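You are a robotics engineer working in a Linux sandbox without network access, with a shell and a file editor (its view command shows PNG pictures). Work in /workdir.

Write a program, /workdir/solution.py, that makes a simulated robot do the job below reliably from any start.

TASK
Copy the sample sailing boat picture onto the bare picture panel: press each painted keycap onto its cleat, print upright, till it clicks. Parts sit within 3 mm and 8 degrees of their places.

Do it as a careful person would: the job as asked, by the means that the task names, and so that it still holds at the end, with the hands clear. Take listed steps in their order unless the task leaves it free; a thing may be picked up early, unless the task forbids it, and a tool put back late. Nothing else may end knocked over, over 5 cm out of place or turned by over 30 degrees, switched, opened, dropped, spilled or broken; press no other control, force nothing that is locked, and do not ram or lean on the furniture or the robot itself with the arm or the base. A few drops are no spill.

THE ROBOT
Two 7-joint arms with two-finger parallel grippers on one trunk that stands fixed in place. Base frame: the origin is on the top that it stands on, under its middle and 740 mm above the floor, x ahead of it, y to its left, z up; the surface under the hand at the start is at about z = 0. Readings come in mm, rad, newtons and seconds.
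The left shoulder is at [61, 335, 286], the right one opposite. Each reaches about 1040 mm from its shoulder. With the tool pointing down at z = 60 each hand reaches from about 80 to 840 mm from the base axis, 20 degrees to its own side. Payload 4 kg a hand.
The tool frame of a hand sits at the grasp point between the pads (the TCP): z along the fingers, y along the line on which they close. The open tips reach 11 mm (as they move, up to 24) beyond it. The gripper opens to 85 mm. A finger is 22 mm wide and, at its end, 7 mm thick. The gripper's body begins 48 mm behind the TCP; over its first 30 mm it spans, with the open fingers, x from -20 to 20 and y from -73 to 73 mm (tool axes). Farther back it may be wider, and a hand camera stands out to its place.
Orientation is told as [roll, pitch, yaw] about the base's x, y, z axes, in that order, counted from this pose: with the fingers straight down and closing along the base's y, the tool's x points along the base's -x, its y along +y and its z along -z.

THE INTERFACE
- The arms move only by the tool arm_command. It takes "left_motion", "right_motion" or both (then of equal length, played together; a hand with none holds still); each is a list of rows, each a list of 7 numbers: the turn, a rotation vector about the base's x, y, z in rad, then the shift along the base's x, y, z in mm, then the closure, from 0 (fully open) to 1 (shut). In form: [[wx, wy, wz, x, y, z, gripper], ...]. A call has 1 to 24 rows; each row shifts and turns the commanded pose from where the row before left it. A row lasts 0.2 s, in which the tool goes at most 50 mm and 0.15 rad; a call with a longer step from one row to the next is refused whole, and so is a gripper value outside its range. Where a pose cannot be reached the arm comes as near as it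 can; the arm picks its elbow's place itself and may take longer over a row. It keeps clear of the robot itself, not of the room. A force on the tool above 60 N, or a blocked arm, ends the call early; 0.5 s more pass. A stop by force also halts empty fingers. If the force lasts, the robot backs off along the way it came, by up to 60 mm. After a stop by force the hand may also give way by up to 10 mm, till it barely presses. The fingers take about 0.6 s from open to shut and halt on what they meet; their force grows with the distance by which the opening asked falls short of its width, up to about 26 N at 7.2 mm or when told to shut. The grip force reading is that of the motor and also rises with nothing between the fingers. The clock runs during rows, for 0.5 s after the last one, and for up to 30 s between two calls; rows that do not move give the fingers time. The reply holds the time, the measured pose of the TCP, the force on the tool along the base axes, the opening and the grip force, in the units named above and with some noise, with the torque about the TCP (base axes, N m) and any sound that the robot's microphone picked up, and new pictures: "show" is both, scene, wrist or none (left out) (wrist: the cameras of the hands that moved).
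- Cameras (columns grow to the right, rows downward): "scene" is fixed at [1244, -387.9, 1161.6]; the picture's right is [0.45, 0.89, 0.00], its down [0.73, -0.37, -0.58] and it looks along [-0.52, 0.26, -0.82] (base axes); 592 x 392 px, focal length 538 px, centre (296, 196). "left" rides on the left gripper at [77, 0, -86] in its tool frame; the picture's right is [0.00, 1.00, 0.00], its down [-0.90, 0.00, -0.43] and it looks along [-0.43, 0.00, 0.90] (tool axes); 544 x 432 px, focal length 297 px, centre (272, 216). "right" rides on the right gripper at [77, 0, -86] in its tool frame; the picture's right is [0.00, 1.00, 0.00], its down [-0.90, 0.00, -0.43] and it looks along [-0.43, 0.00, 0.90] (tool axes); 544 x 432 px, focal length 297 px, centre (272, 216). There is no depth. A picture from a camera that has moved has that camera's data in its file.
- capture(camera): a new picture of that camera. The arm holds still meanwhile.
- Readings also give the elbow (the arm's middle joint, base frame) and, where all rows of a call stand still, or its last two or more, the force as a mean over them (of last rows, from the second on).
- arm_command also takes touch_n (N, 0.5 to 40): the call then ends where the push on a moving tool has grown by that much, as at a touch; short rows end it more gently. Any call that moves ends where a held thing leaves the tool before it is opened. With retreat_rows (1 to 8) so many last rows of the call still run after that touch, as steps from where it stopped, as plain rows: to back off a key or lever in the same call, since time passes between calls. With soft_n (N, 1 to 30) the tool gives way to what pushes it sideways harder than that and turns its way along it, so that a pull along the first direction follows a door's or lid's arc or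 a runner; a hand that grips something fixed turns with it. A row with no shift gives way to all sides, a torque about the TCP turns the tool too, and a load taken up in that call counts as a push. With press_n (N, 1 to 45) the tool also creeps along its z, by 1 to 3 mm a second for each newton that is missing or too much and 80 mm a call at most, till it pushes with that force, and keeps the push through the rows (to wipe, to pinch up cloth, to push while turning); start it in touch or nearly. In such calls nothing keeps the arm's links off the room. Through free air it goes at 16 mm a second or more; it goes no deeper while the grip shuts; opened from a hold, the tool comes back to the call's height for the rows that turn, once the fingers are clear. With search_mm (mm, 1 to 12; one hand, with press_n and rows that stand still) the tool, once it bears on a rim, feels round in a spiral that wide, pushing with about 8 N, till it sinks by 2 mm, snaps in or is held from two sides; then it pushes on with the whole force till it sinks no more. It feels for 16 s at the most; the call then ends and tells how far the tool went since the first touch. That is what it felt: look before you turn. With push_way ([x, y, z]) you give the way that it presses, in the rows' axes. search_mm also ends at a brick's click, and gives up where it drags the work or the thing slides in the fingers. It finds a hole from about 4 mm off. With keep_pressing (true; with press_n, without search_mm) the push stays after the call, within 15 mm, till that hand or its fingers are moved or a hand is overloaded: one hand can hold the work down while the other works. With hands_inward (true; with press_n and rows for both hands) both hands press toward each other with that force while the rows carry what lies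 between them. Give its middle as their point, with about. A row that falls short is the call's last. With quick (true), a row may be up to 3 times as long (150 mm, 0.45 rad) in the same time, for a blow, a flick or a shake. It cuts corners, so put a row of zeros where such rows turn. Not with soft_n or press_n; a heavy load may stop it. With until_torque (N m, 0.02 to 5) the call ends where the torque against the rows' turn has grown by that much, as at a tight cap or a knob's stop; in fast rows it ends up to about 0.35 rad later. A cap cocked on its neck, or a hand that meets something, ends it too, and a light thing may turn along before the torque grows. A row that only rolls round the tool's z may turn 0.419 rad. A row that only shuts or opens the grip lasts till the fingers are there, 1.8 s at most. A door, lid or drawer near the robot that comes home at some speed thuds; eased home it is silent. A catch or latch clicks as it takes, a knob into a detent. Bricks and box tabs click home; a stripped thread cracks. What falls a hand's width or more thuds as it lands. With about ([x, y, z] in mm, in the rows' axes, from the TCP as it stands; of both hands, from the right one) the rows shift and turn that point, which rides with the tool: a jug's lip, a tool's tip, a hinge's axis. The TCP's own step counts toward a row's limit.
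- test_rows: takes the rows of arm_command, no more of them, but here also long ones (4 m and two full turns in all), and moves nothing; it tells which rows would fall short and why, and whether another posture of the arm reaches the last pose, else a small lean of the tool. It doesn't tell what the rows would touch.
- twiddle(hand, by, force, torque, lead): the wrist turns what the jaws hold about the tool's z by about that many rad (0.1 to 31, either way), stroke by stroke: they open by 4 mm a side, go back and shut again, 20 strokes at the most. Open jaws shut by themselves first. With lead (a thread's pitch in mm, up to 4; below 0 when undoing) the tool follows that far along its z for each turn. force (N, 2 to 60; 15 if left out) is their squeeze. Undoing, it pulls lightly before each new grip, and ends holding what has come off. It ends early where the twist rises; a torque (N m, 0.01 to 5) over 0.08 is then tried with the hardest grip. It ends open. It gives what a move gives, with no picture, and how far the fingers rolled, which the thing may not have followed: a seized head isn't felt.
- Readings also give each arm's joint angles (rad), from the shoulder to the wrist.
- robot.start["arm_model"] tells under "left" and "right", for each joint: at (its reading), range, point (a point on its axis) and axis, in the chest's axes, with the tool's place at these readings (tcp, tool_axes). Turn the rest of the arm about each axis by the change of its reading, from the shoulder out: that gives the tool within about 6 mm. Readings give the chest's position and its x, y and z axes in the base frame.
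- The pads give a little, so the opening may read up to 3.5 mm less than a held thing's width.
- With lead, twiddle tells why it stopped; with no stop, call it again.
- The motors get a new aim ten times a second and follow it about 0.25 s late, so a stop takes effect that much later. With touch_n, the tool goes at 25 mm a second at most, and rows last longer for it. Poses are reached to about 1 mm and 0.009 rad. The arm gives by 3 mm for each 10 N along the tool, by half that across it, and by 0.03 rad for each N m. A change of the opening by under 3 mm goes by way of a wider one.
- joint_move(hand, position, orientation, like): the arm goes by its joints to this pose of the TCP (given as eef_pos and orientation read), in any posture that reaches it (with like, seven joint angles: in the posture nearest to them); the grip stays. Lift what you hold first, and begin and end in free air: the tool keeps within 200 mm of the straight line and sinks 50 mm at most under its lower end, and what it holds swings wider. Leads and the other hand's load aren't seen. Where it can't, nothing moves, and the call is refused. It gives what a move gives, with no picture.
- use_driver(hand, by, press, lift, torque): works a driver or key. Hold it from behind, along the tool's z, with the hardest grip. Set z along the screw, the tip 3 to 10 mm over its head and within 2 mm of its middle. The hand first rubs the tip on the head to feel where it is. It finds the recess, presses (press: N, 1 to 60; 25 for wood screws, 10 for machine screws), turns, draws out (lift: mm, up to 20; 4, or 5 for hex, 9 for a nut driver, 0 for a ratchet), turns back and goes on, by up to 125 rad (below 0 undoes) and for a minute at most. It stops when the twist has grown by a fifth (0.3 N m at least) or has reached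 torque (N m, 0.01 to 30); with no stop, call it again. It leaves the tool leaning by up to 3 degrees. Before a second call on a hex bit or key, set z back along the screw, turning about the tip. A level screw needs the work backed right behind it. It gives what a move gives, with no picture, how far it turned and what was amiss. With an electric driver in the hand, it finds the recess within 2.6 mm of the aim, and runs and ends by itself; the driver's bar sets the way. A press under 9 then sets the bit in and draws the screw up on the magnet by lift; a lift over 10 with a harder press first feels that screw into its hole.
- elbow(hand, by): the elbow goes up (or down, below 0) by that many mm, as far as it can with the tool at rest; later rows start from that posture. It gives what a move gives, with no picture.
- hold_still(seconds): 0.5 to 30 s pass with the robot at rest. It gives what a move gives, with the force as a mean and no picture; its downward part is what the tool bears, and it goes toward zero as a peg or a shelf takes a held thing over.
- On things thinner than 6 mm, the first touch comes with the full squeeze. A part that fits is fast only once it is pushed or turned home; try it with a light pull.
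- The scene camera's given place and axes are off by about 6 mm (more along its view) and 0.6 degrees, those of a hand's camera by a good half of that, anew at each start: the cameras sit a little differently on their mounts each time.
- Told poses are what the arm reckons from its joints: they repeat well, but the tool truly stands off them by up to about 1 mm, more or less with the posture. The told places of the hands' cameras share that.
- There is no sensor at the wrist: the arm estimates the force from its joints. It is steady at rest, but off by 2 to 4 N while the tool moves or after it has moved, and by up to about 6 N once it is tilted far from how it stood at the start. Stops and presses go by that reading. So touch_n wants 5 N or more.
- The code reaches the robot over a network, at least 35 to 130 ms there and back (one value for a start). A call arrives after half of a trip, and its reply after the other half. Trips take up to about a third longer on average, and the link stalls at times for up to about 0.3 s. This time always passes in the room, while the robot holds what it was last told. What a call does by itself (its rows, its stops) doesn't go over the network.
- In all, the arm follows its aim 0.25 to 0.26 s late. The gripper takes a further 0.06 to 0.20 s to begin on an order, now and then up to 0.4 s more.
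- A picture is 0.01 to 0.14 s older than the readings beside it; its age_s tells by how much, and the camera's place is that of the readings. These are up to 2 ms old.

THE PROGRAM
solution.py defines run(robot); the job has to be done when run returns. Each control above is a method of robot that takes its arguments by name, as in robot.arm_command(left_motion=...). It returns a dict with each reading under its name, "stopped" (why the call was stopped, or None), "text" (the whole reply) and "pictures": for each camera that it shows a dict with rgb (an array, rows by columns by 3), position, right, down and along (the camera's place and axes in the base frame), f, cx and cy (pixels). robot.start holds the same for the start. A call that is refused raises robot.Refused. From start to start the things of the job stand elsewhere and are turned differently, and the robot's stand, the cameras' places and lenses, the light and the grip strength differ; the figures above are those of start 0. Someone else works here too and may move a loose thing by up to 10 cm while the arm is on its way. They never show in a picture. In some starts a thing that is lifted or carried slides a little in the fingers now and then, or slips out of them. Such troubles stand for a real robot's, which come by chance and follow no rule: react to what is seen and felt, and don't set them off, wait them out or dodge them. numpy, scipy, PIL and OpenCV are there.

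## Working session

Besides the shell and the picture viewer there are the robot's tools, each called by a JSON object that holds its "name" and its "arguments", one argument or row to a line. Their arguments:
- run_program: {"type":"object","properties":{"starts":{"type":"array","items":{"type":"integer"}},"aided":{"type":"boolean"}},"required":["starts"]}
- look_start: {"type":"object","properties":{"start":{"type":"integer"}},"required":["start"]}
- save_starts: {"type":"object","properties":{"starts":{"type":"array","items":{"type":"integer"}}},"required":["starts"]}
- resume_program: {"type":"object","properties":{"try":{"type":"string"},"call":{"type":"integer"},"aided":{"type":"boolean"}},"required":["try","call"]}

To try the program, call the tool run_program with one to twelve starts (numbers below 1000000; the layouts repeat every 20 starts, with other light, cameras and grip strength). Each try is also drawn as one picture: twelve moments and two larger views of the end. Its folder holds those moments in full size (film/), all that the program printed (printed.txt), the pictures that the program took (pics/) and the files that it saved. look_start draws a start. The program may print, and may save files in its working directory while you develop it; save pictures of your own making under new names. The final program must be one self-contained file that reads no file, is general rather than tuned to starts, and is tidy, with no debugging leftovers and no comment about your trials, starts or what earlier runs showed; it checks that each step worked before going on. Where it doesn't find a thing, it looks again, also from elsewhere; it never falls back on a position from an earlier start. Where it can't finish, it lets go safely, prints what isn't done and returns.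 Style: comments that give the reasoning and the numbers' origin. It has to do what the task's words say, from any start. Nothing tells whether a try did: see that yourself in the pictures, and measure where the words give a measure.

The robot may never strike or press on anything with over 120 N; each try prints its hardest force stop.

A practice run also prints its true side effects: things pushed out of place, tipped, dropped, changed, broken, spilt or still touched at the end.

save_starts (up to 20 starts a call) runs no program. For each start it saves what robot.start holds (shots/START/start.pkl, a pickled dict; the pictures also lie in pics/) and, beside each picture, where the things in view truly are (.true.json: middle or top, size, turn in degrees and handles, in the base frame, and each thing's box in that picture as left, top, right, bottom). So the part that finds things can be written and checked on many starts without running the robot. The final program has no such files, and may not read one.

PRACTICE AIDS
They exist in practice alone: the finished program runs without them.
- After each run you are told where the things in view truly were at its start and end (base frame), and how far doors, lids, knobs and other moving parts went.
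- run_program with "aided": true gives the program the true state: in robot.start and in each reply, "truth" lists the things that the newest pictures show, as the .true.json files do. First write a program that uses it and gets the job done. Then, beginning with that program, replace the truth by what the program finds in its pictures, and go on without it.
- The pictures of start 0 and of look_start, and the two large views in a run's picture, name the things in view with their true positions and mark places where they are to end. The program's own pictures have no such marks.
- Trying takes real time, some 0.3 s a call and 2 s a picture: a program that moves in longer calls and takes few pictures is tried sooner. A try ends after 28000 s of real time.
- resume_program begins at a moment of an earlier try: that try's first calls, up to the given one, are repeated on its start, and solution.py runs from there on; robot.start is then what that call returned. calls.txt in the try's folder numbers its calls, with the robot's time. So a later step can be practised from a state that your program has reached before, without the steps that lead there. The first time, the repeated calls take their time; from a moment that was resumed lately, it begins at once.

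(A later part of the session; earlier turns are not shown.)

```bash
cd /workdir && ls && wc -l src/*.py && cat src/10_base.py src/20_view.py src/25_search.py
```

```text
collect.py
dev.py
devlog.py
e1.py
ed.py
kin0.py
lib0.py
m1.py
mont.py
pics
rect.py
runs
shots
solution.py
src
start0
survey.py
t1.py
t2.py
t3.py
t4.py
t5.py
t6.py
  158 src/10_base.py
  144 src/20_view.py
   52 src/25_search.py
   94 src/30_panel.py
  216 src/50_arm.py
  173 src/60_bench.py
  837 total
"""Copy the sailing boat: find every painted keycap and click it onto its cleat.

Lengths are in mm and angles in rad, in the robot's base frame unless said otherwise.
"""
import itertools
from collections import Counter, namedtuple

import cv2
import numpy as np
from scipy.spatial.transform import Rotation

# ---------------------------------------------------------------------------------------------
# The things of the job, as measured on them
# ---------------------------------------------------------------------------------------------

UNIT = 19.05                    # keyboard pitch; a keycap is a number of units long, less a gap
CAP_GAP = 1.05
CAP_WIDTH = UNIT - CAP_GAP
CAP_HEIGHT = 13.0
CAP_TAPER = 2.3                 # each side leans in by 10 degrees

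Kind = namedtuple("Kind", "name paint units legend")
BACK = Kind("blue Back", "blue", 2, "Back")
SHIFT = Kind("brown Shift", "brown", 2.75, "Shift")
SPACE = Kind("brown space bar", "brown", 6.25, "")
KEY_X = Kind("brown X", "brown", 1, "X")
ENTER = Kind("white Enter", "white", 2, "Enter")
KEY_W = Kind("white W", "white", 1, "W")
CAPS = Kind("red Caps", "red", 2, "Caps")
KEY_R = Kind("red R", "red", 1, "R")
TAB = Kind("green Tab", "green", 1.5, "Tab")
KINDS = (BACK, SHIFT, SPACE, KEY_X, ENTER, KEY_W, CAPS, KEY_R, TAB)

# The boat as the sample shows it, from the waves up to the flag: each keycap with the distance
# of its middle from the mast in units. The rows are 1.5 units apart, centred on the panel.
BOAT = (
    ((BACK, -3), (BACK, 0), (BACK, 3)),
    ((SHIFT, -1.375), (SHIFT, 1.375)),
    ((KEY_X, -3.625), (SPACE, 0), (KEY_X, 3.625)),
    ((KEY_R, -2.8), (CAPS, -1.3), (ENTER, 1.3), (ENTER, 3.3)),
    ((CAPS, -1.3), (ENTER, 1.3), (KEY_W, 2.8)),
    ((KEY_R, -0.8), (ENTER, 1.3)),
    ((KEY_W, 0.8),),
    ((TAB, 1.05),),
)
Slot = namedtuple("Slot", "kind x y")
SLOTS = tuple(Slot(kind, across * UNIT, (row - 3.5) * 1.5 * UNIT)
              for row, caps in enumerate(BOAT) for kind, across in caps)

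BOARD_SIZE = np.array([800.0, 320.0, 9.0])      # the grey work board on the table
PANEL_SIZE = np.array([230.0, 276.0, 22.0])     # up to the orange face
FACE_Z = BOARD_SIZE[2] + PANEL_SIZE[2]
FRAME_WIDTH, FRAME_HEIGHT = 10.0, 6.0           # the dark rim on that face
CLEAT_INSET, CLEAT_HEIGHT, CLEAT_CHAMFER = 3.5, 6.0, 1.2


# ---------------------------------------------------------------------------------------------
# Geometry
# ---------------------------------------------------------------------------------------------

UP = np.array([0.0, 0.0, 1.0])


def turn(vector):
    """Rotation matrix (or a stack of them) of a rotation vector."""
    return Rotation.from_rotvec(vector).as_matrix()


def about_x(angle):
    c, s = np.cos(angle), np.sin(angle)
    return np.array([[1, 0, 0], [0, c, -s], [0, s, c]])


def about_y(angle):
    c, s = np.cos(angle), np.sin(angle)
    return np.array([[c, 0, s], [0, 1, 0], [-s, 0, c]])


def about_z(angle):
    c, s = np.cos(angle), np.sin(angle)
    return np.array([[c, -s, 0], [s, c, 0], [0, 0, 1]])


def angle_between(axes_a, axes_b):
    return np.arccos(np.clip((np.sum(axes_a * axes_b) - 1) / 2, -1, 1))


def wrap(angle):
    return (angle + np.pi) % (2 * np.pi) - np.pi


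def length(vector):
    return float(np.linalg.norm(vector))


class Pose:
    """A frame: its origin and, as the columns of a matrix, its axes."""

    def __init__(self, origin, axes=np.eye(3)):
        self.origin = np.array(origin, float)
        self.axes = np.array(axes, float)

    def __matmul__(self, other):
        return Pose(self.outer(other.origin), self.axes @ other.axes)

    def inverse(self):
        return Pose(-self.origin @ self.axes, self.axes.T)

    def outer(self, points):
        return np.asarray(points, float) @ self.axes.T + self.origin

    def inner(self, points):
        return (np.asarray(points, float) - self.origin) @ self.axes

    def shifted(self, shift):
        return Pose(self.origin + shift, self.axes)

    @property
    def yaw(self):
        return np.arctan2(self.axes[1, 0], self.axes[0, 0])

    @property
    def tilt(self):
        return np.arccos(np.clip(self.axes[2, 2], -1, 1))


def level(x, y, z, yaw):
    return Pose([x, y, z], about_z(yaw))


def rectangle(half_x, half_y, z):
    return np.array([[-half_x, -half_y, z], [half_x, -half_y, z],
                     [half_x, half_y, z], [-half_x, half_y, z]])


def cap_half(kind):
    return np.array([kind.units * UNIT - CAP_GAP, CAP_WIDTH, CAP_HEIGHT]) / 2


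def cap_corners(kind):
    """A keycap about its middle: x runs along the print, y to its head and z out of it."""
    x, y, z = cap_half(kind)
    return np.vstack([rectangle(x, y, -z), rectangle(x - CAP_TAPER, y - CAP_TAPER, z)])


def cleat_corners(slot):
    """A cleat in the panel's frame, whose origin is the middle of the orange face."""
    x, y = cap_half(slot.kind)[:2] - CLEAT_INSET
    return np.vstack([rectangle(x, y, 0), rectangle(x, y, CLEAT_HEIGHT - CLEAT_CHAMFER),
                      rectangle(x - CLEAT_CHAMFER, y - CLEAT_CHAMFER, CLEAT_HEIGHT)]
                     ) + [slot.x, slot.y, 0]


def seat(slot):
    """Pose of a keycap that is home on its cleat, in the panel's frame."""
    return Pose([slot.x, slot.y, CAP_HEIGHT / 2])


# ---------------------------------------------------------------------------------------------
# Pictures
# ---------------------------------------------------------------------------------------------

FINGER_ROW = 244                # the fingers fill a hand camera's picture from this row down
FINGER_DEPTH = 132.0            # distance of their tips along that camera's axis


def sample(image, pixels):
    """Bilinear values of an image at pixel places of any shape (..., 2)."""
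    grid = pixels.reshape(-1, pixels.shape[-2], 2).astype(np.float32)
    values = cv2.remap(image, grid, None, cv2.INTER_LINEAR, borderMode=cv2.BORDER_REPLICATE)
    return values.reshape(pixels.shape[:-1] + image.shape[2:])


class View:
    """A picture with its camera.

    mount is how far the camera truly sits off its told place (shift, then turn, in its own
    axes). All views of one camera share that array, so a calibration corrects them all.
    """

    def __init__(self, picture, mount, opening=None):
        self.rgb = np.ascontiguousarray(picture["rgb"], np.uint8)
        self.told = Pose(picture["position"],
                         np.column_stack([picture[k] for k in ("right", "down", "along")]))
        self.focal = picture["f"]
        self.centre = np.array([picture["cx"], picture["cy"]]) - 0.5    # as an array index
        self.mount = mount
        self.opening = opening

    @property
    def camera(self):
        return self.told @ Pose(self.mount[:3], turn(self.mount[3:]))

    def project(self, points):
        local = self.camera.inner(points)
        return self.centre + self.focal * local[..., :2] / np.maximum(local[..., 2:], 1.0)

    def on_plane(self, pixels, z):
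        """Where the rays of these pixels meet the height z."""
        camera = self.camera
        flat = (np.asarray(pixels, float) - self.centre) / self.focal
        rays = flat @ camera.axes[:, :2].T + camera.axes[:, 2]
        return camera.origin + rays * (z - camera.origin[2]) / np.minimum(rays[..., 2:], -1e-3)

    def shows(self, pixels, margin=2):
        """Which pixels lie in the picture and are not covered by the camera's own hand."""
        u, v = pixels[..., 0], pixels[..., 1]
        height, width = self.rgb.shape[:2]
        inside = (u > margin) & (u < width - 1 - margin) & (v > margin) & (v < height - 5 - margin)
        if self.opening is None:
            return inside
        between = self.focal * (self.opening / 2 - 1) / FINGER_DEPTH - margin
        middle = self.centre[0] - self.focal * self.mount[0] / FINGER_DEPTH
        top = FINGER_ROW - self.focal * self.mount[1] / FINGER_DEPTH - margin
        aside = np.abs(u - middle)
        # Outward of each finger its linkage falls away at about 30 degrees.
        return inside & ((aside < between) | (v < top + 0.55 * np.maximum(aside - between - 45, 0)))

    def yellowness(self):
        """Green less blue: high on the orange face, middling on the table, low on all else."""
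        rgb = self.rgb.astype(np.float32)
        return cv2.GaussianBlur(rgb[..., 1] - rgb[..., 2], (0, 0), 0.7)


Edges = namedtuple("Edges", "points normals found share")


def find_outlines(view, pose, solids, reach):
    """Look for the outlines of convex solids on yellower ground, within reach pixels.

    Gives points on the solids, the outline's normals there, the pixels where the edge truly
    is, and the share of the visible outline that was found.
    """
    points, normals = [], []
    for corners in solids:
        pixels = view.project(pose.outer(corners))
        hull = cv2.convexHull(pixels.astype(np.float32), returnPoints=False)[:, 0]
        for a, b in zip(hull, np.roll(hull, -1)):
            along = pixels[b] - pixels[a]
            count = min(int(length(along) / 4) - 1, 150)
            if count > 0:
                steps = (np.arange(count)[:, None] + 1) / (count + 1)
                points.append(corners[a] + steps * (corners[b] - corners[a]))
                normals.append(np.tile([along[1], -along[0]], (count, 1)) / length(along))
    if not points:
        return None
    points, normals = np.vstack(points), np.vstack(normals)
    pixels = view.project(pose.outer(points))
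    seen = view.shows(pixels, reach + 2)
    if seen.sum() < 10:
        return None
    points, normals, pixels = points[seen], normals[seen], pixels[seen]
    offsets = np.arange(-reach - 1.5, reach + 1.6, 0.5)
    profiles = sample(view.yellowness(), pixels[:, None] + offsets[:, None] * normals[:, None])
    rise = profiles[:, 4:] - profiles[:, :-4]
    peak = 1 + np.argmax(rise[:, 1:-1], axis=1)
    before, at, after = (rise[np.arange(len(rise)), peak + k] for k in (-1, 0, 1))
    good = (at > 6) & (at >= before) & (at >= after)        # the grain stays under 6 levels
    # The vertex of the parabola through the three values places the edge within a pixel.
    offset = offsets[peak + 2] + 0.25 * (after - before) / np.maximum(2 * at - before - after, 1e-3)
    found = pixels + offset[:, None] * normals
    return Edges(points[good], normals[good], found[good], good.mean())


def fit_outlines(views, pose, solids, reaches, calibrate=False):
    """Slide and turn a thing till its outlines match the views, each round within less reach.

    With calibrate, the mount of the views' camera is fitted too. Gives the pose and the share
    of the outlines that then lies within a pixel of an edge.
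    """
    mount = views[0].mount
    # What is known beforehand: nothing of the pose; of the mount, that it is near the told one.
    # Neighbouring edge points err together, so they count as if 3 pixels uncertain.
    prior = 3.0 / np.array([1e3, 1e3, 10, 4, 4, 5, 0.006, 0.006, 0.006])[:9 if calibrate else 3]
    values = np.r_[pose.origin[:2], pose.yaw, mount][:len(prior)]
    expected = np.r_[values[:3], np.zeros(6)][:len(prior)]

    def apply(trial):
        if calibrate:
            mount[:] = trial[3:]
        return level(trial[0], trial[1], pose.origin[2], trial[2])

    def misses(trial):
        thing = apply(trial)
        return np.concatenate([np.sum((view.project(thing.outer(e.points)) - e.found) * e.normals, 1)
                               for view, e in edges])

    for reach in reaches:
        edges = [(view, find_outlines(view, apply(values), solids, reach)) for view in views]
        edges = [(view, e) for view, e in edges if e and len(e.points) >= 10]
        if not edges:
            return pose, 0.0
        for _ in range(4):      # Gauss-Newton, with less weight on points that stray
            miss = misses(values)
            slopes = np.array([misses(values + 1e-4 * unit) - miss for unit in np.eye(len(values))]) / 1e-4
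            weighted = slopes / (1 + (miss / (0.3 * reach)) ** 2)
            values = values - np.linalg.solve(weighted @ slopes.T + np.diag(prior ** 2),
                                              weighted @ miss + prior ** 2 * (values - expected))
    close = np.mean(np.abs(misses(values)) < 1.0)
    return apply(values), close * np.mean([e.share for _, e in edges])


def project_many(view, origins, axes, points):
    """Pixels (poses, points, 2) of a thing's points for a whole batch of poses."""
    camera = view.camera
    turned = (axes.transpose(0, 2, 1) @ camera.axes).astype(np.float32)
    local = points.astype(np.float32) @ turned + camera.inner(origins).astype(np.float32)[:, None]
    scale = np.float32(view.focal) / np.maximum(local[..., 2:], 1)
    return local[..., :2] * scale + view.centre.astype(np.float32)


def correlation(values, pattern, weights, noise):
    """Weighted correlation of each row of values with a pattern; noise damps flat rows."""
    weights = weights.astype(np.float32)
    weights /= np.maximum(weights.sum(1, keepdims=True), 1e-6)
    values = values - np.sum(values * weights, 1, keepdims=True)
    pattern = pattern - np.sum(pattern * weights, 1, keepdims=True)
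    return np.sum(weights * values * pattern, 1) / np.sqrt(
        (np.sum(weights * values ** 2, 1) + noise ** 2) * (np.sum(weights * pattern ** 2, 1) + 1e-3))


def climb(score, pose, spread, rounds, count=80):
    """Climb from a pose to the best one nearby by an evolution strategy.

    score rates a batch of (origins, axes). spread is the first scatter of the shift and of the
    turn; it then takes the shape of the good steps, which lets it follow narrow ridges.
    """
    random = np.random.default_rng(0)
    spread = np.asarray(spread, float)
    weights = np.log(count // 5 + 0.5) - np.log(np.arange(count // 5) + 1)
    weights /= weights.sum()
    mean, shape = np.zeros(6), np.eye(6)
    best, best_value = pose, -np.inf
    for _ in range(rounds):
        steps = random.standard_normal((count, 6)) @ np.linalg.cholesky(shape).T
        steps[0] = 0
        changes = (mean + steps) * spread
        origins, axes = pose.origin + changes[:, :3], turn(changes[:, 3:]) @ pose.axes
        values = score(origins, axes)
        order = np.argsort(-values)[:len(weights)]
        if values[order[0]] > best_value:
            best, best_value = Pose(origins[order[0]], axes[order[0]]), float(values[order[0]])
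        mean += weights @ steps[order]
        shape = 0.35 * shape + 0.65 * (steps[order].T * weights) @ steps[order]
    return best, best_value


def rate(score, poses):
    """Scores of a list of poses, in batches to bound the memory used."""
    origins, axes = np.array([p.origin for p in poses]), np.array([p.axes for p in poses])
    return np.concatenate([score(origins[i:i + 200], axes[i:i + 200])
                           for i in range(0, len(poses), 200)])
```

```bash
cd /workdir && cat src/30_panel.py src/50_arm.py
```

```text
# ---------------------------------------------------------------------------------------------
# Finding the panel, the sample and the board
# ---------------------------------------------------------------------------------------------

SAMPLE_SLOPE = np.radians(60)   # the sample is a like panel that leans back on an easel
SAMPLE_Z = 155.0                # height of the middle of its face
MAST = rectangle(2.0, 72.0, 0) + [0, 38.0, 0]       # painted on the face


def box_corners(half):
    return np.array(list(itertools.product((-1, 1), repeat=3))) * half


def frame_bars():
    """The four bars of the panel's rim as (middle, half size) in the panel's frame."""
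    x, y = PANEL_SIZE[:2] / 2
    w, h = FRAME_WIDTH / 2, FRAME_HEIGHT / 2
    return ([(np.array([s * (x - w), 0, h]), np.array([w, y, h])) for s in (-1, 1)]
            + [(np.array([0, s * (y - w), h]), np.array([x, w, h])) for s in (-1, 1)])


def panel_score(views, filled):
    """Rates poses of a panel, with keycaps on the filled slots, by where it should be orange."""
    random = np.random.default_rng(0)
    points = np.c_[random.uniform(-1, 1, (2500, 2)) * (PANEL_SIZE[:2] / 2 + 2), np.zeros(2500)]
    pattern = np.ones(len(points), np.float32)
    patches = [(middle, half, FRAME_HEIGHT) for middle, half in frame_bars()]
    patches.append((MAST.mean(0), np.ptp(MAST, axis=0) / 2, 0))
    for slot in SLOTS:
        inset, height = (0, CAP_HEIGHT / 2) if slot in filled else (CLEAT_INSET, CLEAT_HEIGHT / 2)
        patches.append((seat(slot).origin, cap_half(slot.kind) - inset, height))
    for middle, half, height in patches:
        covered = np.all(np.abs(points - middle)[:, :2] < half[:2], axis=1)
        points[covered, 2], pattern[covered] = height, 0
    pattern[np.any(np.abs(points[:, :2]) > PANEL_SIZE[:2] / 2, axis=1)] = 0
    images = [view.yellowness() for view in views]

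    def score(origins, axes):
        total = weight = 0
        for view, image in zip(views, images):
            pixels = project_many(view, origins, axes, points)
            seen = view.shows(pixels)
            total += seen.mean(1) * correlation(sample(image, pixels), pattern, seen, 5.0)
            weight += seen.mean(1)
        return total / np.maximum(weight, 0.3)      # a glimpse of a corner proves little

    return score


def orange_patches(view):
    """Outlines of the large orange patches of a picture, in pixels."""
    hue, saturation, value = cv2.split(cv2.cvtColor(view.rgb, cv2.COLOR_RGB2HSV))
    orange = ((hue > 10) & (hue < 28) & (saturation > 130) & (value > 70)).astype(np.uint8)
    orange = cv2.morphologyEx(orange, cv2.MORPH_OPEN, np.ones((3, 3), np.uint8))
    outlines, _ = cv2.findContours(orange, cv2.RETR_EXTERNAL, cv2.CHAIN_APPROX_SIMPLE)
    largest = sorted(outlines, key=cv2.contourArea, reverse=True)[:3]
    return [outline[:, 0] for outline in largest if cv2.contourArea(outline) > 600]


def spot_panel(views, filled):
    """Rough pose of the panel with no guess to start from, and its rating."""
    guesses = []
    for view in views:
        for outline in orange_patches(view):
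            flat = view.on_plane(outline, FACE_Z)[:, :2].astype(np.float32)
            (x, y), size, degrees = cv2.minAreaRect(flat)
            if max(size) < 1.15 * PANEL_SIZE[1]:        # the sample, laid flat so, is far longer
                # A part may be hidden, so the patch's middle need not be the panel's.
                shifts = range(-45, 46, 15)
                guesses += [level(x + dx, y + dy, FACE_Z, np.radians(degrees + 90 * quarter))
                            for dx in shifts for dy in shifts for quarter in range(2)]
    if not guesses:
        return None, 0.0
    score = panel_score(views, filled)
    best = guesses[np.argmax(rate(score, guesses))]
    # The outline is the same after half a turn; only the cleats tell the two apart.
    return max((climb(score, best @ level(0, 0, 0, yaw), [8, 8, 0, 0, 0, 0.05], 9, 60)
                for yaw in (0, np.pi)), key=lambda result: result[1])


def spot_sample(view, side):
    """Pose of the sample, which stands along the wall and faces the table, and its rating."""
    facing = about_z(np.pi * (side < 0)) @ about_x(SAMPLE_SLOPE)
    guesses = [Pose([x, side * y, SAMPLE_Z], facing)
               for x in range(340, 720, 12) for y in range(240, 410, 12)]
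    score = panel_score([view], SLOTS)
    return climb(score, guesses[np.argmax(rate(score, guesses))], [8, 8, 0, 0, 0, 0.05], 9, 60)


def panel_solids(filled):
    return ([seat(slot).outer(cap_corners(slot.kind)) if slot in filled else cleat_corners(slot)
             for slot in SLOTS] + [MAST])


# ---------------------------------------------------------------------------------------------
# Room for the hand, and the arms
# ---------------------------------------------------------------------------------------------

FULL_OPENING = 85.0
PAD_HALF_WIDTH = 11.0
FINGERS_DOWN = np.diag([-1.0, 1.0, -1.0])           # the tool's axes at roll = pitch = yaw = 0
WRIST_BEHIND = 309.5            # from the TCP back to the wrist's middle, by the arm model
WRIST_RANGE = (262.0, 722.0)    # from the shoulder; the elbow's stops lie at 245 and 735
JOINT_MARGIN = 0.08             # four times the error of the foreseen joint angles
LINK_RADII = np.array([65, 75, 88, 60, 55, 55, 55, 60])     # upper arm, wide elbow, forearm
ROW_SHIFT, ROW_TURN = 45.0, 0.14                    # a little under the limits of a row
# A finger's thickness at heights above its tip, from the hand camera's picture of it.
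FINGER_PROFILE = ((0, 7.5), (4, 8), (9, 11), (15, 12), (22, 13), (30, 16), (38, 21))
# The rest of the hand as balls (x, y, z, radius) in the tool's frame: linkage, body, camera, wrist.
HAND_BALLS = np.array([[0, -53, -55, 21], [0, 53, -55, 21], [0, -25, -66, 24], [0, 25, -66, 24],
                       [0, -45, -85, 25], [0, 45, -85, 25], [0, 0, -105, 44], [0, 0, -145, 46],
                       [82, 0, -98, 32], [0, 0, -195, 80], [0, 0, -255, 55], [0, 0, -310, 65]], float)


class Setback(Exception):
    """A step did not work out; the job goes on from a new look."""


def tool_axes(yaw, pitch=0.0, roll=0.0):
    """A positive pitch leans the hand about its closing line so that its camera rises."""
    return about_z(yaw) @ about_y(pitch) @ about_x(roll) @ FINGERS_DOWN


def tool_angles(axes):
    return Rotation.from_matrix(axes @ FINGERS_DOWN).as_euler("ZYX")


def tip_reach(opening):
    """How far the tips stand beyond the TCP: on their 57 mm links 11 when open, 24.2 at most."""
    return 24.2 - 57.0 + np.sqrt(57.0 ** 2 - (opening / 2 - 6.0) ** 2)


def hand_balls(opening):
    """The whole hand as rows of x, y, z, radius; the fingers are points on their skin."""
    tip = tip_reach(opening)
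    fingers = [[x, side * (opening / 2 + out), tip - height, 0]
               for side in (-1, 1) for height, thickness in FINGER_PROFILE
               for out in (0, thickness) for x in np.linspace(-1, 1, 5) * PAD_HALF_WIDTH]
    knuckles = [[0, side * (opening / 2 + 16), tip - 52, 15] for side in (-1, 1)]
    return np.vstack([fingers, knuckles, HAND_BALLS])


class Obstacles:
    """The table top and a list of boxes, each (pose, half size)."""

    def __init__(self, boxes):
        self.origins = np.array([pose.origin for pose, _ in boxes])[:, None]
        self.axes = np.array([pose.axes for pose, _ in boxes])
        self.halves = np.array([half for _, half in boxes], float)[:, None]

    def gap(self, points, radii=0.0):
        """Least distance of these balls from any obstacle; below 0 where they overlap."""
        beyond = np.abs((points - self.origins) @ self.axes) - self.halves
        distance = np.linalg.norm(np.maximum(beyond, 0), axis=2) + np.minimum(beyond.max(2), 0)
        return float(np.min(np.minimum(distance.min(0), points[:, 2]) - radii))

    def hand_gap(self, tool, balls):
        return self.gap(tool.outer(balls[:, :3]), balls[:, 3])


def steps_between(start, goal, long_way=False, shift=ROW_SHIFT):
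    """Poses a row apart on the straight way to a goal; long_way yaws round the other way."""
    first = tool_angles(start.axes)
    change = wrap(tool_angles(goal.axes) - first)
    if long_way:
        change[0] -= np.copysign(2 * np.pi, change[0])
    way = goal.origin - start.origin
    swing = np.hypot(abs(change[0]) + abs(change[2]), change[1])
    count = max(1, int(np.ceil(max(length(way) / shift, swing / ROW_TURN))))
    return [Pose(start.origin + part * way, tool_axes(*(first + part * change)))
            for part in np.arange(1, count + 1) / count]


def steps_along(poses, shift=ROW_SHIFT):
    return [step for a, b in zip(poses, poses[1:]) for step in steps_between(a, b, shift=shift)]


class Arm:
    """One arm: its readings, what it can reach, and its commands."""

    def __init__(self, robot, name):
        self.robot, self.name = robot, name
        self.side = 1 if name == "left" else -1
        self.mount = np.zeros(6)
        model = robot.start["arm_model"][name]
        chest = Pose(robot.start["chest position"], np.transpose(robot.start["chest axes"]))
        self.model_angles = np.array(model["at"])
        self.model_points = chest.outer(model["point"])
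        self.model_axes = np.array([chest.axes @ a / length(a) for a in model["axis"]])
        self.model_tool = chest @ Pose(model["tcp"], np.transpose(model["tool_axes"]))
        self.limits = np.array(model["range"])
        self.shoulder = self.model_points[1]
        self.read(robot.start)
        self.asked_opening = min(self.opening, FULL_OPENING)

    def read(self, reply):
        roll, pitch, yaw = reply[self.name + "_orientation"]
        self.tool = Pose(reply[self.name + "_eef_pos"], tool_axes(yaw, pitch, roll))
        self.joints = np.array(reply[self.name + "_joint angles"])
        self.opening = reply[self.name + "_opening"]
        self.force = np.array(reply[self.name + "_contact_force"])

    def chain(self, joints):
        """The tool's pose, and a point on and the direction of each joint's axis."""
        link = Pose(np.zeros(3))
        points, axes = [], []
        rotations = turn(self.model_axes * (joints - self.model_angles)[:, None])
        for point, axis, rotation in zip(self.model_points, self.model_axes, rotations):
            points.append(link.outer(point))
            axes.append(link.axes @ axis)
            link = link @ Pose(point - rotation @ point, rotation)
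        return link @ self.model_tool, np.array(points), np.array(axes)

    def stretch(self, tool):
        return length(tool.outer([0, 0, -WRIST_BEHIND]) - self.shoulder)

    def reaches(self, tool):
        return WRIST_RANGE[0] < self.stretch(tool) < WRIST_RANGE[1]

    def foresee(self, steps, room, joints):
        """The joints after these steps, or None if they meet a joint's end or the room.

        The robot moves its joints as little as it can, which the pseudo-inverse repeats.
        """
        def slack(angles, points, tool):
            """How far each joint is from its margin, and the arm and the hand from the room."""
            ends = np.minimum(angles - self.limits[:, 0], self.limits[:, 1] - angles)
            links = np.vstack([np.linspace(points[1], points[3], 6)[3:],
                               np.linspace(points[3], points[5], 6)[1:]])
            return np.r_[100 * (ends - JOINT_MARGIN), room.gap(links, LINK_RADII),
                         room.hand_gap(tool, HAND_BALLS)]

        tool, points, axes = self.chain(joints)
        least = np.minimum(slack(joints, points, tool) - 1, 0)      # it may leave a tight spot
        for step in steps:
            for _ in range(2):
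                # In metres, as the robot weighs shifts against turns.
                jacobian = np.vstack([np.cross(axes, tool.origin - points).T / 1000, axes.T])
                miss = np.r_[(step.origin - tool.origin) / 1000,
                             cv2.Rodrigues(step.axes @ tool.axes.T)[0][:, 0]]
                change = jacobian.T @ np.linalg.solve(jacobian @ jacobian.T + 1e-5 * np.eye(6), miss)
                if np.abs(change).max() > 0.6:      # near a singular posture
                    return None
                joints = joints + change
                tool, points, axes = self.chain(joints)
            if length(step.origin - tool.origin) > 3 or np.any(slack(joints, points, tool) < least):
                return None
        return joints

    def boxes(self):
        """The arm and its hand as obstacles to the other arm."""
        _, points, _ = self.chain(self.joints)
        boxes = [(self.tool @ Pose([15, 0, -160]), [100, 85, 185])]
        for a, b in ((points[1], points[3]), (points[3], points[5])):
            along = Rotation.align_vectors([b - a], [UP])[0].as_matrix()
            boxes.append((Pose((a + b) / 2, along), [55, 55, length(b - a) / 2 + 45]))
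        return boxes

    def swivel(self):
        """How far the elbow stands outward of the upright plane through shoulder and wrist."""
        _, points, _ = self.chain(self.joints)
        outward = self.side * np.cross(UP, points[5] - points[1])
        return (points[3] - points[1]) @ outward / length(outward)

    def raise_elbow(self):
        try:
            self.read(self.robot.elbow(hand=self.name, by=200))
        except self.robot.Refused:
            pass        # it is as high as it goes

    def command(self, rows, **options):
        """Send rows in as few calls as may be; gives the last reply and why it ended early."""
        show = options.pop("show", None)
        for first in range(0, len(rows), 24):
            if show and first + 24 >= len(rows):
                options["show"] = show
            try:
                reply = self.robot.arm_command(
                    **{self.name + "_motion": rows[first:first + 24]}, **options)
            except self.robot.Refused as refusal:
                raise Setback(f"the {self.name} arm refused a move: {refusal}")
            self.read(reply)
            short = [key for key in reply if key.startswith(self.name + " hand")]
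            ended = reply["stopped"] or (short[0] if short else None)
            if ended:
                break
        return reply, ended

    def rows(self, steps, opening=None, rest=0):
        """Rows from the measured pose through the steps, and rest more that stand still."""
        if opening is not None:
            self.asked_opening = opening
        closure = float(np.clip(1 - self.asked_opening / FULL_OPENING, 0, 1))
        rows = [[*Rotation.from_matrix(b.axes @ a.axes.T).as_rotvec().tolist(),
                 *(b.origin - a.origin).tolist(), closure]
                for a, b in zip([self.tool] + steps, steps)]
        return rows + [[0.0] * 6 + [closure]] * rest

    def move(self, steps, opening=None, rest=0, **options):
        reply, ended = self.command(self.rows(steps, opening, rest), **options)
        if ended:
            raise Setback(f"the {self.name} arm stopped: {ended}")
        return reply

    def look(self, steps=(), opening=None):
        """Move and take a picture; the rest lets the arm settle, as a picture is up to 0.14 s old."""
        reply = self.move(list(steps), opening, rest=2, show="wrist")
        return View(reply["pictures"][self.name], self.mount, self.opening)
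```

```bash
cd /workdir && cat src/60_bench.py collect.py devlog.py dev.py ed.py mont.py
```

```text
# ---------------------------------------------------------------------------------------------
# Getting about at the bench
# ---------------------------------------------------------------------------------------------

TRAVEL_Z = 95.0                 # a carried keycap then passes 20 mm over the mounted ones
WALL_Y = 450.0                  # the wall behind the sample, at the table's long edge
CAMERA = np.array([77.0, 0.0, -86.0])       # tool frame
IN_SIGHT = np.array([18.0, 0.0, 70.0])      # tool frame: mid-picture, 165 mm from the camera
PANEL_RATING = 0.4              # the true pose rates 0.5 to 0.8, a wrong one under 0.3


class Bench:
    """The two arms and the large things among which they move."""

    def __init__(self, robot):
        self.robot = robot
        self.arms = [Arm(robot, "left"), Arm(robot, "right")]
        self.parked = set()
        self.panel = self.sample = self.board = None
        self.side = 0               # +1 where the sample and the wall are on the left
        self.filled = set()

    def other(self, arm):
        return self.arms[arm is self.arms[0]]

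    def tall_boxes(self):
        """The sample, its easel, the wall, and the robot's post and feet."""
        boxes = [(Pose([0, 0, 450]), [55, 55, 450])]
        boxes += [(Pose(arm.shoulder * [1, 1, 0]), [48, 48, 200]) for arm in self.arms]
        if self.sample:
            picture, half_width = self.sample, PANEL_SIZE[0] / 2 + 3
        else:       # not seen yet: keep off all of the place beyond the panel's head
            picture = self.panel @ Pose([0, 235, SAMPLE_Z - FACE_Z], about_x(SAMPLE_SLOPE))
            half_width = 160
        foot = level(*picture.origin[:2], 0, picture.yaw)
        return boxes + [(picture @ Pose([0, 0, -5]), [half_width, PANEL_SIZE[1] / 2 + 3, 20]),
                        (foot @ Pose([0, 15, 0]), [half_width, 102, 28]),
                        (foot @ Pose([0, 60, 0]), [half_width - 20, 50, 130]),
                        (Pose([0, self.side * (WALL_Y + 100), 0]), [2000, 100, 2000])]

    def room(self, arm):
        """What is in the way of an arm's travel; the other arm counts unless it is yet to park."""
        other = self.other(arm)
        stays = other in self.parked or arm not in self.parked
        return Obstacles(self.tall_boxes() + (other.boxes() if stays else []))

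    def route(self, arm, goal, then=(), start=None):
        """Steps to a goal from which the poses in then can be reached too, and the last joints.

        start is (pose, joints) where that is not the present state. Gives None if no way is found.
        """
        if not all(arm.reaches(pose) for pose in (goal, *then)):
            return None
        tool, joints = start or (arm.tool, arm.joints)
        room = self.room(arm)
        if any(room.hand_gap(pose, HAND_BALLS) < 0 for pose in (goal, *then)):
            return None
        tail = steps_along([goal, *then])
        # Detours lead over the middle of the bench, where the hand can turn freely.
        hub = [400, 40 * arm.side, max(TRAVEL_Z + 20, (tool.origin[2] + goal.origin[2]) / 2)]
        before, after = (Pose(hub, tool_axes(tool_angles(p.axes)[0])) for p in (tool, goal))
        for ahead, behind in (([tool], [goal]), ([tool], [after, goal]),
                              ([tool, before], [goal]), ([tool, before], [after, goal])):
            for long_way in (False, True):
                steps = (steps_along(ahead) + steps_between(ahead[-1], behind[0], long_way)
                         + steps_along(behind))
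                last = arm.foresee(steps + tail, room, joints)
                if last is not None:
                    return steps, last
        return None

    def way_to(self, arm, goals):
        """Steps to the first of these goals that the arm can get to."""
        goals = list(goals)[:12]
        # Turning the hand swings the elbow aside, and the wall leaves little room for that.
        astray = not -170 < arm.swivel() < 60
        for lift_elbow in (True,) if astray else (False, True):
            if lift_elbow:
                arm.raise_elbow()
            for goal in goals:
                found = self.route(arm, goal)
                if found:
                    return found[0]
        raise Setback(f"no way for the {arm.name} arm")

    def yaws_near(self, arm, count=12):
        """Yaws all round, those nearest to the hand's own first."""
        turns = sorted(wrap(np.arange(count) * 2 * np.pi / count), key=abs)
        return tool_angles(arm.tool.axes)[0] + np.array(turns)

    def park(self, arm):
        """Raise the hand on its own side, above the sample and above the other arm's wrist."""
        if arm not in self.parked:
            arm.move(self.way_to(arm, [Pose([440, 290 * arm.side, 470], tool_axes(yaw))
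                                       for yaw in self.yaws_near(arm)]))
            self.parked.add(arm)

    def engage(self, arm):
        """One arm works at a time."""
        self.park(self.other(arm))
        self.parked.discard(arm)

    def look_from(self, arm, goals):
        self.engage(arm)
        return arm.look(self.way_to(arm, goals), FULL_OPENING)

    def sight_poses(self, arm, point, yaws):
        """Poses from which the hand camera sees a point close up, the most upright first.

        The hand leans toward the shoulder for a far point, and away from it for a near one.
        """
        out = (point - arm.shoulder) * [1, 1, 0]
        hinge = np.cross(out, UP) / length(out) * (1 if length(out) > 450 else -1)
        for lean, yaw in itertools.product((0, 0.25, 0.45, 0.6, 0.75), yaws):
            axes = turn(lean * hinge) @ tool_axes(yaw)
            pose = Pose(point - axes @ IN_SIGHT, axes)
            pose = pose.shifted(UP * max(0, 72 + 40 * lean - pose.origin[2]))   # clear of the panel
            ray = point - pose.outer(CAMERA)
            if arm.reaches(pose) and ray[2] < -0.6 * length(ray):               # not too flat
                yield pose

    def find_panel(self, views):
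        panel, rating = spot_panel(views, self.filled)
        if rating > PANEL_RATING:
            self.panel = panel
        return rating > PANEL_RATING

    def track_panel(self, view):
        """Measure the panel anew: it lies loose, and pressing shifts it a little."""
        score = panel_score([view], self.filled)
        panel, rating = climb(score, self.panel, [3, 3, 0, 0, 0, 0.015], 5, 40)
        if rating < PANEL_RATING:
            return False
        self.panel, _ = fit_outlines([view], panel, panel_solids(self.filled), (4, 2, 2))
        return True

    def calibrate(self, arm):
        """Find how the hand camera sits, from pictures of the cleats taken from four sides.

        An error of the mount turns with the hand while the panel stays, so both can be told.
        """
        over = self.panel.outer([0, -15, 100])
        views, seen = [], []
        while len(views) < 4:
            yaws = [yaw for yaw in self.yaws_near(arm, 4)
                    if all(abs(wrap(yaw - old)) > 0.5 for old in seen)]
            views.append(self.look_from(arm, [Pose(over, tool_axes(yaw)) for yaw in yaws]))
            seen.append(tool_angles(arm.tool.axes)[0])
        panel, _ = climb(panel_score(views, self.filled), self.panel, [5, 5, 0, 0, 0, 0.02], 6, 40)
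        self.panel, share = fit_outlines(views, panel, panel_solids(self.filled),
                                         (9, 6, 4, 2, 2), calibrate=True)
        return share

    def find_sample(self):
        arm = self.arms[self.side > 0]
        facing = tool_axes(self.side * np.pi / 2, -0.45)
        for x, y, z in ((0, 90, 250), (-60, 40, 280), (60, 0, 280)):
            place = [self.panel.origin[0] + x, self.side * y, z]
            view = self.look_from(arm, [Pose(place, facing)])
            sample_pose, rating = spot_sample(view, self.side)
            if rating > PANEL_RATING:
                self.sample = sample_pose
                return view
        raise Setback("the sample was not found")

    def sweep(self, arm, shift=(0, 0, 0)):
        """Overlapping pictures, at about a pixel a mm, of this arm's half of the table."""
        y = (110 if arm.side == self.side else 170) * arm.side
        stations = [Pose(np.add([x, y, 200], shift), tool_axes(0, pitch))
                    for x, pitch in ((200, 0.1), (400, 0), (600, 0), (770, -0.25))]
        return [self.look_from(arm, [pose, pose.shifted([-40, 0, 0])]) for pose in stations[::-1]]


def run(robot):
    b=Bench(robot)
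    V=[View(p,np.zeros(6),None if k=='scene' else 85) for k,p in robot.start['pictures'].items()]
    assert b.find_panel(V)
    b.side=1 if np.cos(b.panel.yaw)>0 else -1
    free,wall=b.arms[b.side>0],b.arms[b.side<0]
    TAG[0]='sample'; b.find_sample(); print('sample',b.sample.origin.round(),np.degrees(b.sample.yaw).round(1))
    for arm in (free,wall):
        TAG[0]='cal'; q=b.calibrate(arm); print(arm.name,round(q,2),b.panel.origin.round(2),np.degrees(b.panel.yaw).round(2),arm.mount.round(3))
        TAG[0]='sweep'; b.sweep(arm)
    T=robot.start['truth'][1:]
    rnd=np.random.default_rng(int(T[0]['centre'][0]))
    pick=sorted(range(len(T)),key=lambda i:rnd.random()-2*(T[i]['tilt']>0)-.3*(i in(6,7,8,9,12,13))-.6*(T[i]['centre'][0]>800))[:8]
    for arm in (wall,free):
        for i in sorted(pick,key=lambda i:-T[i]['centre'][0]):
            c=np.array(T[i]['centre']); 
            best=min(b.arms,key=lambda a:abs(length((c-a.shoulder)[:2])-480))
            if best is not arm: continue
            try:
                TAG[0]='cap%d'%i
                b.look_from(arm,b.sight_poses(arm,c+[*rnd.normal(0,3,2),0],b.yaws_near(arm)))
                b.look_from(arm,[p for p in b.sight_poses(arm,c,b.yaws_near(arm)) if length(p.outer(CAMERA)-arm.tool.outer(CAMERA))>75])
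            except Setback as e: print(i,c,e)
    TAG[0]='end'


import pickle as _pk, time as _tm, traceback as _tb
LOG = []
TAG = ['']
class _Rec:
    def __init__(s, robot):
        s._r = robot; s.start = robot.start; s.Refused = robot.Refused; s.last = robot.start
        LOG.append(('start', 'start', {}, robot.start, 0))
    def __getattr__(s, name):
        f = getattr(s._r, name)
        def g(**kw):
            t = _tm.time(); rep = f(**kw); s.last = rep
            LOG.append((TAG[0], name, kw, rep, _tm.time() - t)); return rep
        return g
_run = run
def run(robot):
    t = _tm.time()
    try: _run(_Rec(robot))
    finally:
        _pk.dump(LOG, open('log.pkl', 'wb'))
        print('real %.0f s, in calls %.0f s' % (_tm.time() - t, sum(l[4] for l in LOG)))
import pickle,time,json,glob,sys
from mont import mont
exec(''.join(open(f).read() for f in sorted(glob.glob('src/*.py'))))
np.set_printoptions(precision=2,suppress=True,linewidth=200)
def load(d): return pickle.load(open(d+'/log.pkl','rb'))
def pics(L,tag,mounts=None,hand=None):
    mounts=mounts or {'left':np.zeros(6),'right':np.zeros(6)}
    return [View(p,mounts[k],r[k+'_opening']) for t,n,kw,r,dt in L if t==tag for k,p in r.get('pictures',{}).items() if k!='scene' and hand in(None,k)]
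def bgr(v): return v.rgb[...,::-1].copy()
DS=['runs/005_start15','runs/006_start3']+sorted(glob.glob('runs/007_*'))
def true_panel(L):
    t=L[0][3]['truth'][0]; return level(*t['centre'][:2],FACE_Z,np.radians(t['yaw']))
def calib(L):
    M={'left':np.zeros(6),'right':np.zeros(6)}; out={}
    for h in M:
        V=pics(L,'cal',M,h)+pics(L,'sweep',M,h)[1:3]
        out[h]=fit_outlines(V,true_panel(L),panel_solids(()),(9,6,4,2,2),True)+(V,)
    return M,out
import re
def sub(path,old,new,count=1):
    s=open(path).read(); assert old in s,(path,old[:60]); open(path,'w').write(s.replace(old,new,count))
def setdef(path,name,new):
    """replace a def/class (top level or method) by new text"""
    L=open(path).read().split('\n')
    idx=[i for i,l in enumerate(L) if re.match(r'\s*(def|class) '+name+r'\b',l)]; assert len(idx)==1,(name,idx)
    i=idx[0]; ind=len(L[i])-len(L[i].lstrip()); j=i+1
    while j<len(L) and (not L[j].strip() or len(L[j])-len(L[j].lstrip())>ind): j+=1
    while not L[j-1].strip(): j-=1
    if not new.strip():
        while j<len(L) and not L[j].strip(): j+=1
        L[i:j]=[]
    else: L[i:j]=new.strip('\n').split('\n')
    open(path,'w').write('\n'.join(L))
import sys,cv2,numpy as np
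def mont(ims,out,cols=3,sc=1.0):
    ims=[cv2.imread(i) if isinstance(i,str) else i for i in ims]
    h=max(i.shape[0] for i in ims); w=max(i.shape[1] for i in ims)
    ims=[cv2.copyMakeBorder(i,0,h-i.shape[0],0,w-i.shape[1],cv2.BORDER_CONSTANT) for i in ims]
    while len(ims)%cols: ims.append(ims[0]*0)
    m=np.vstack([np.hstack(ims[i:i+cols]) for i in range(0,len(ims),cols)])
    if sc!=1: m=cv2.resize(m,None,fx=sc,fy=sc,interpolation=cv2.INTER_CUBIC if sc>1 else cv2.INTER_AREA)
    cv2.imwrite(out,m)
if __name__=='__main__': mont(sys.argv[4:],sys.argv[1],int(sys.argv[2]),float(sys.argv[3]))
```

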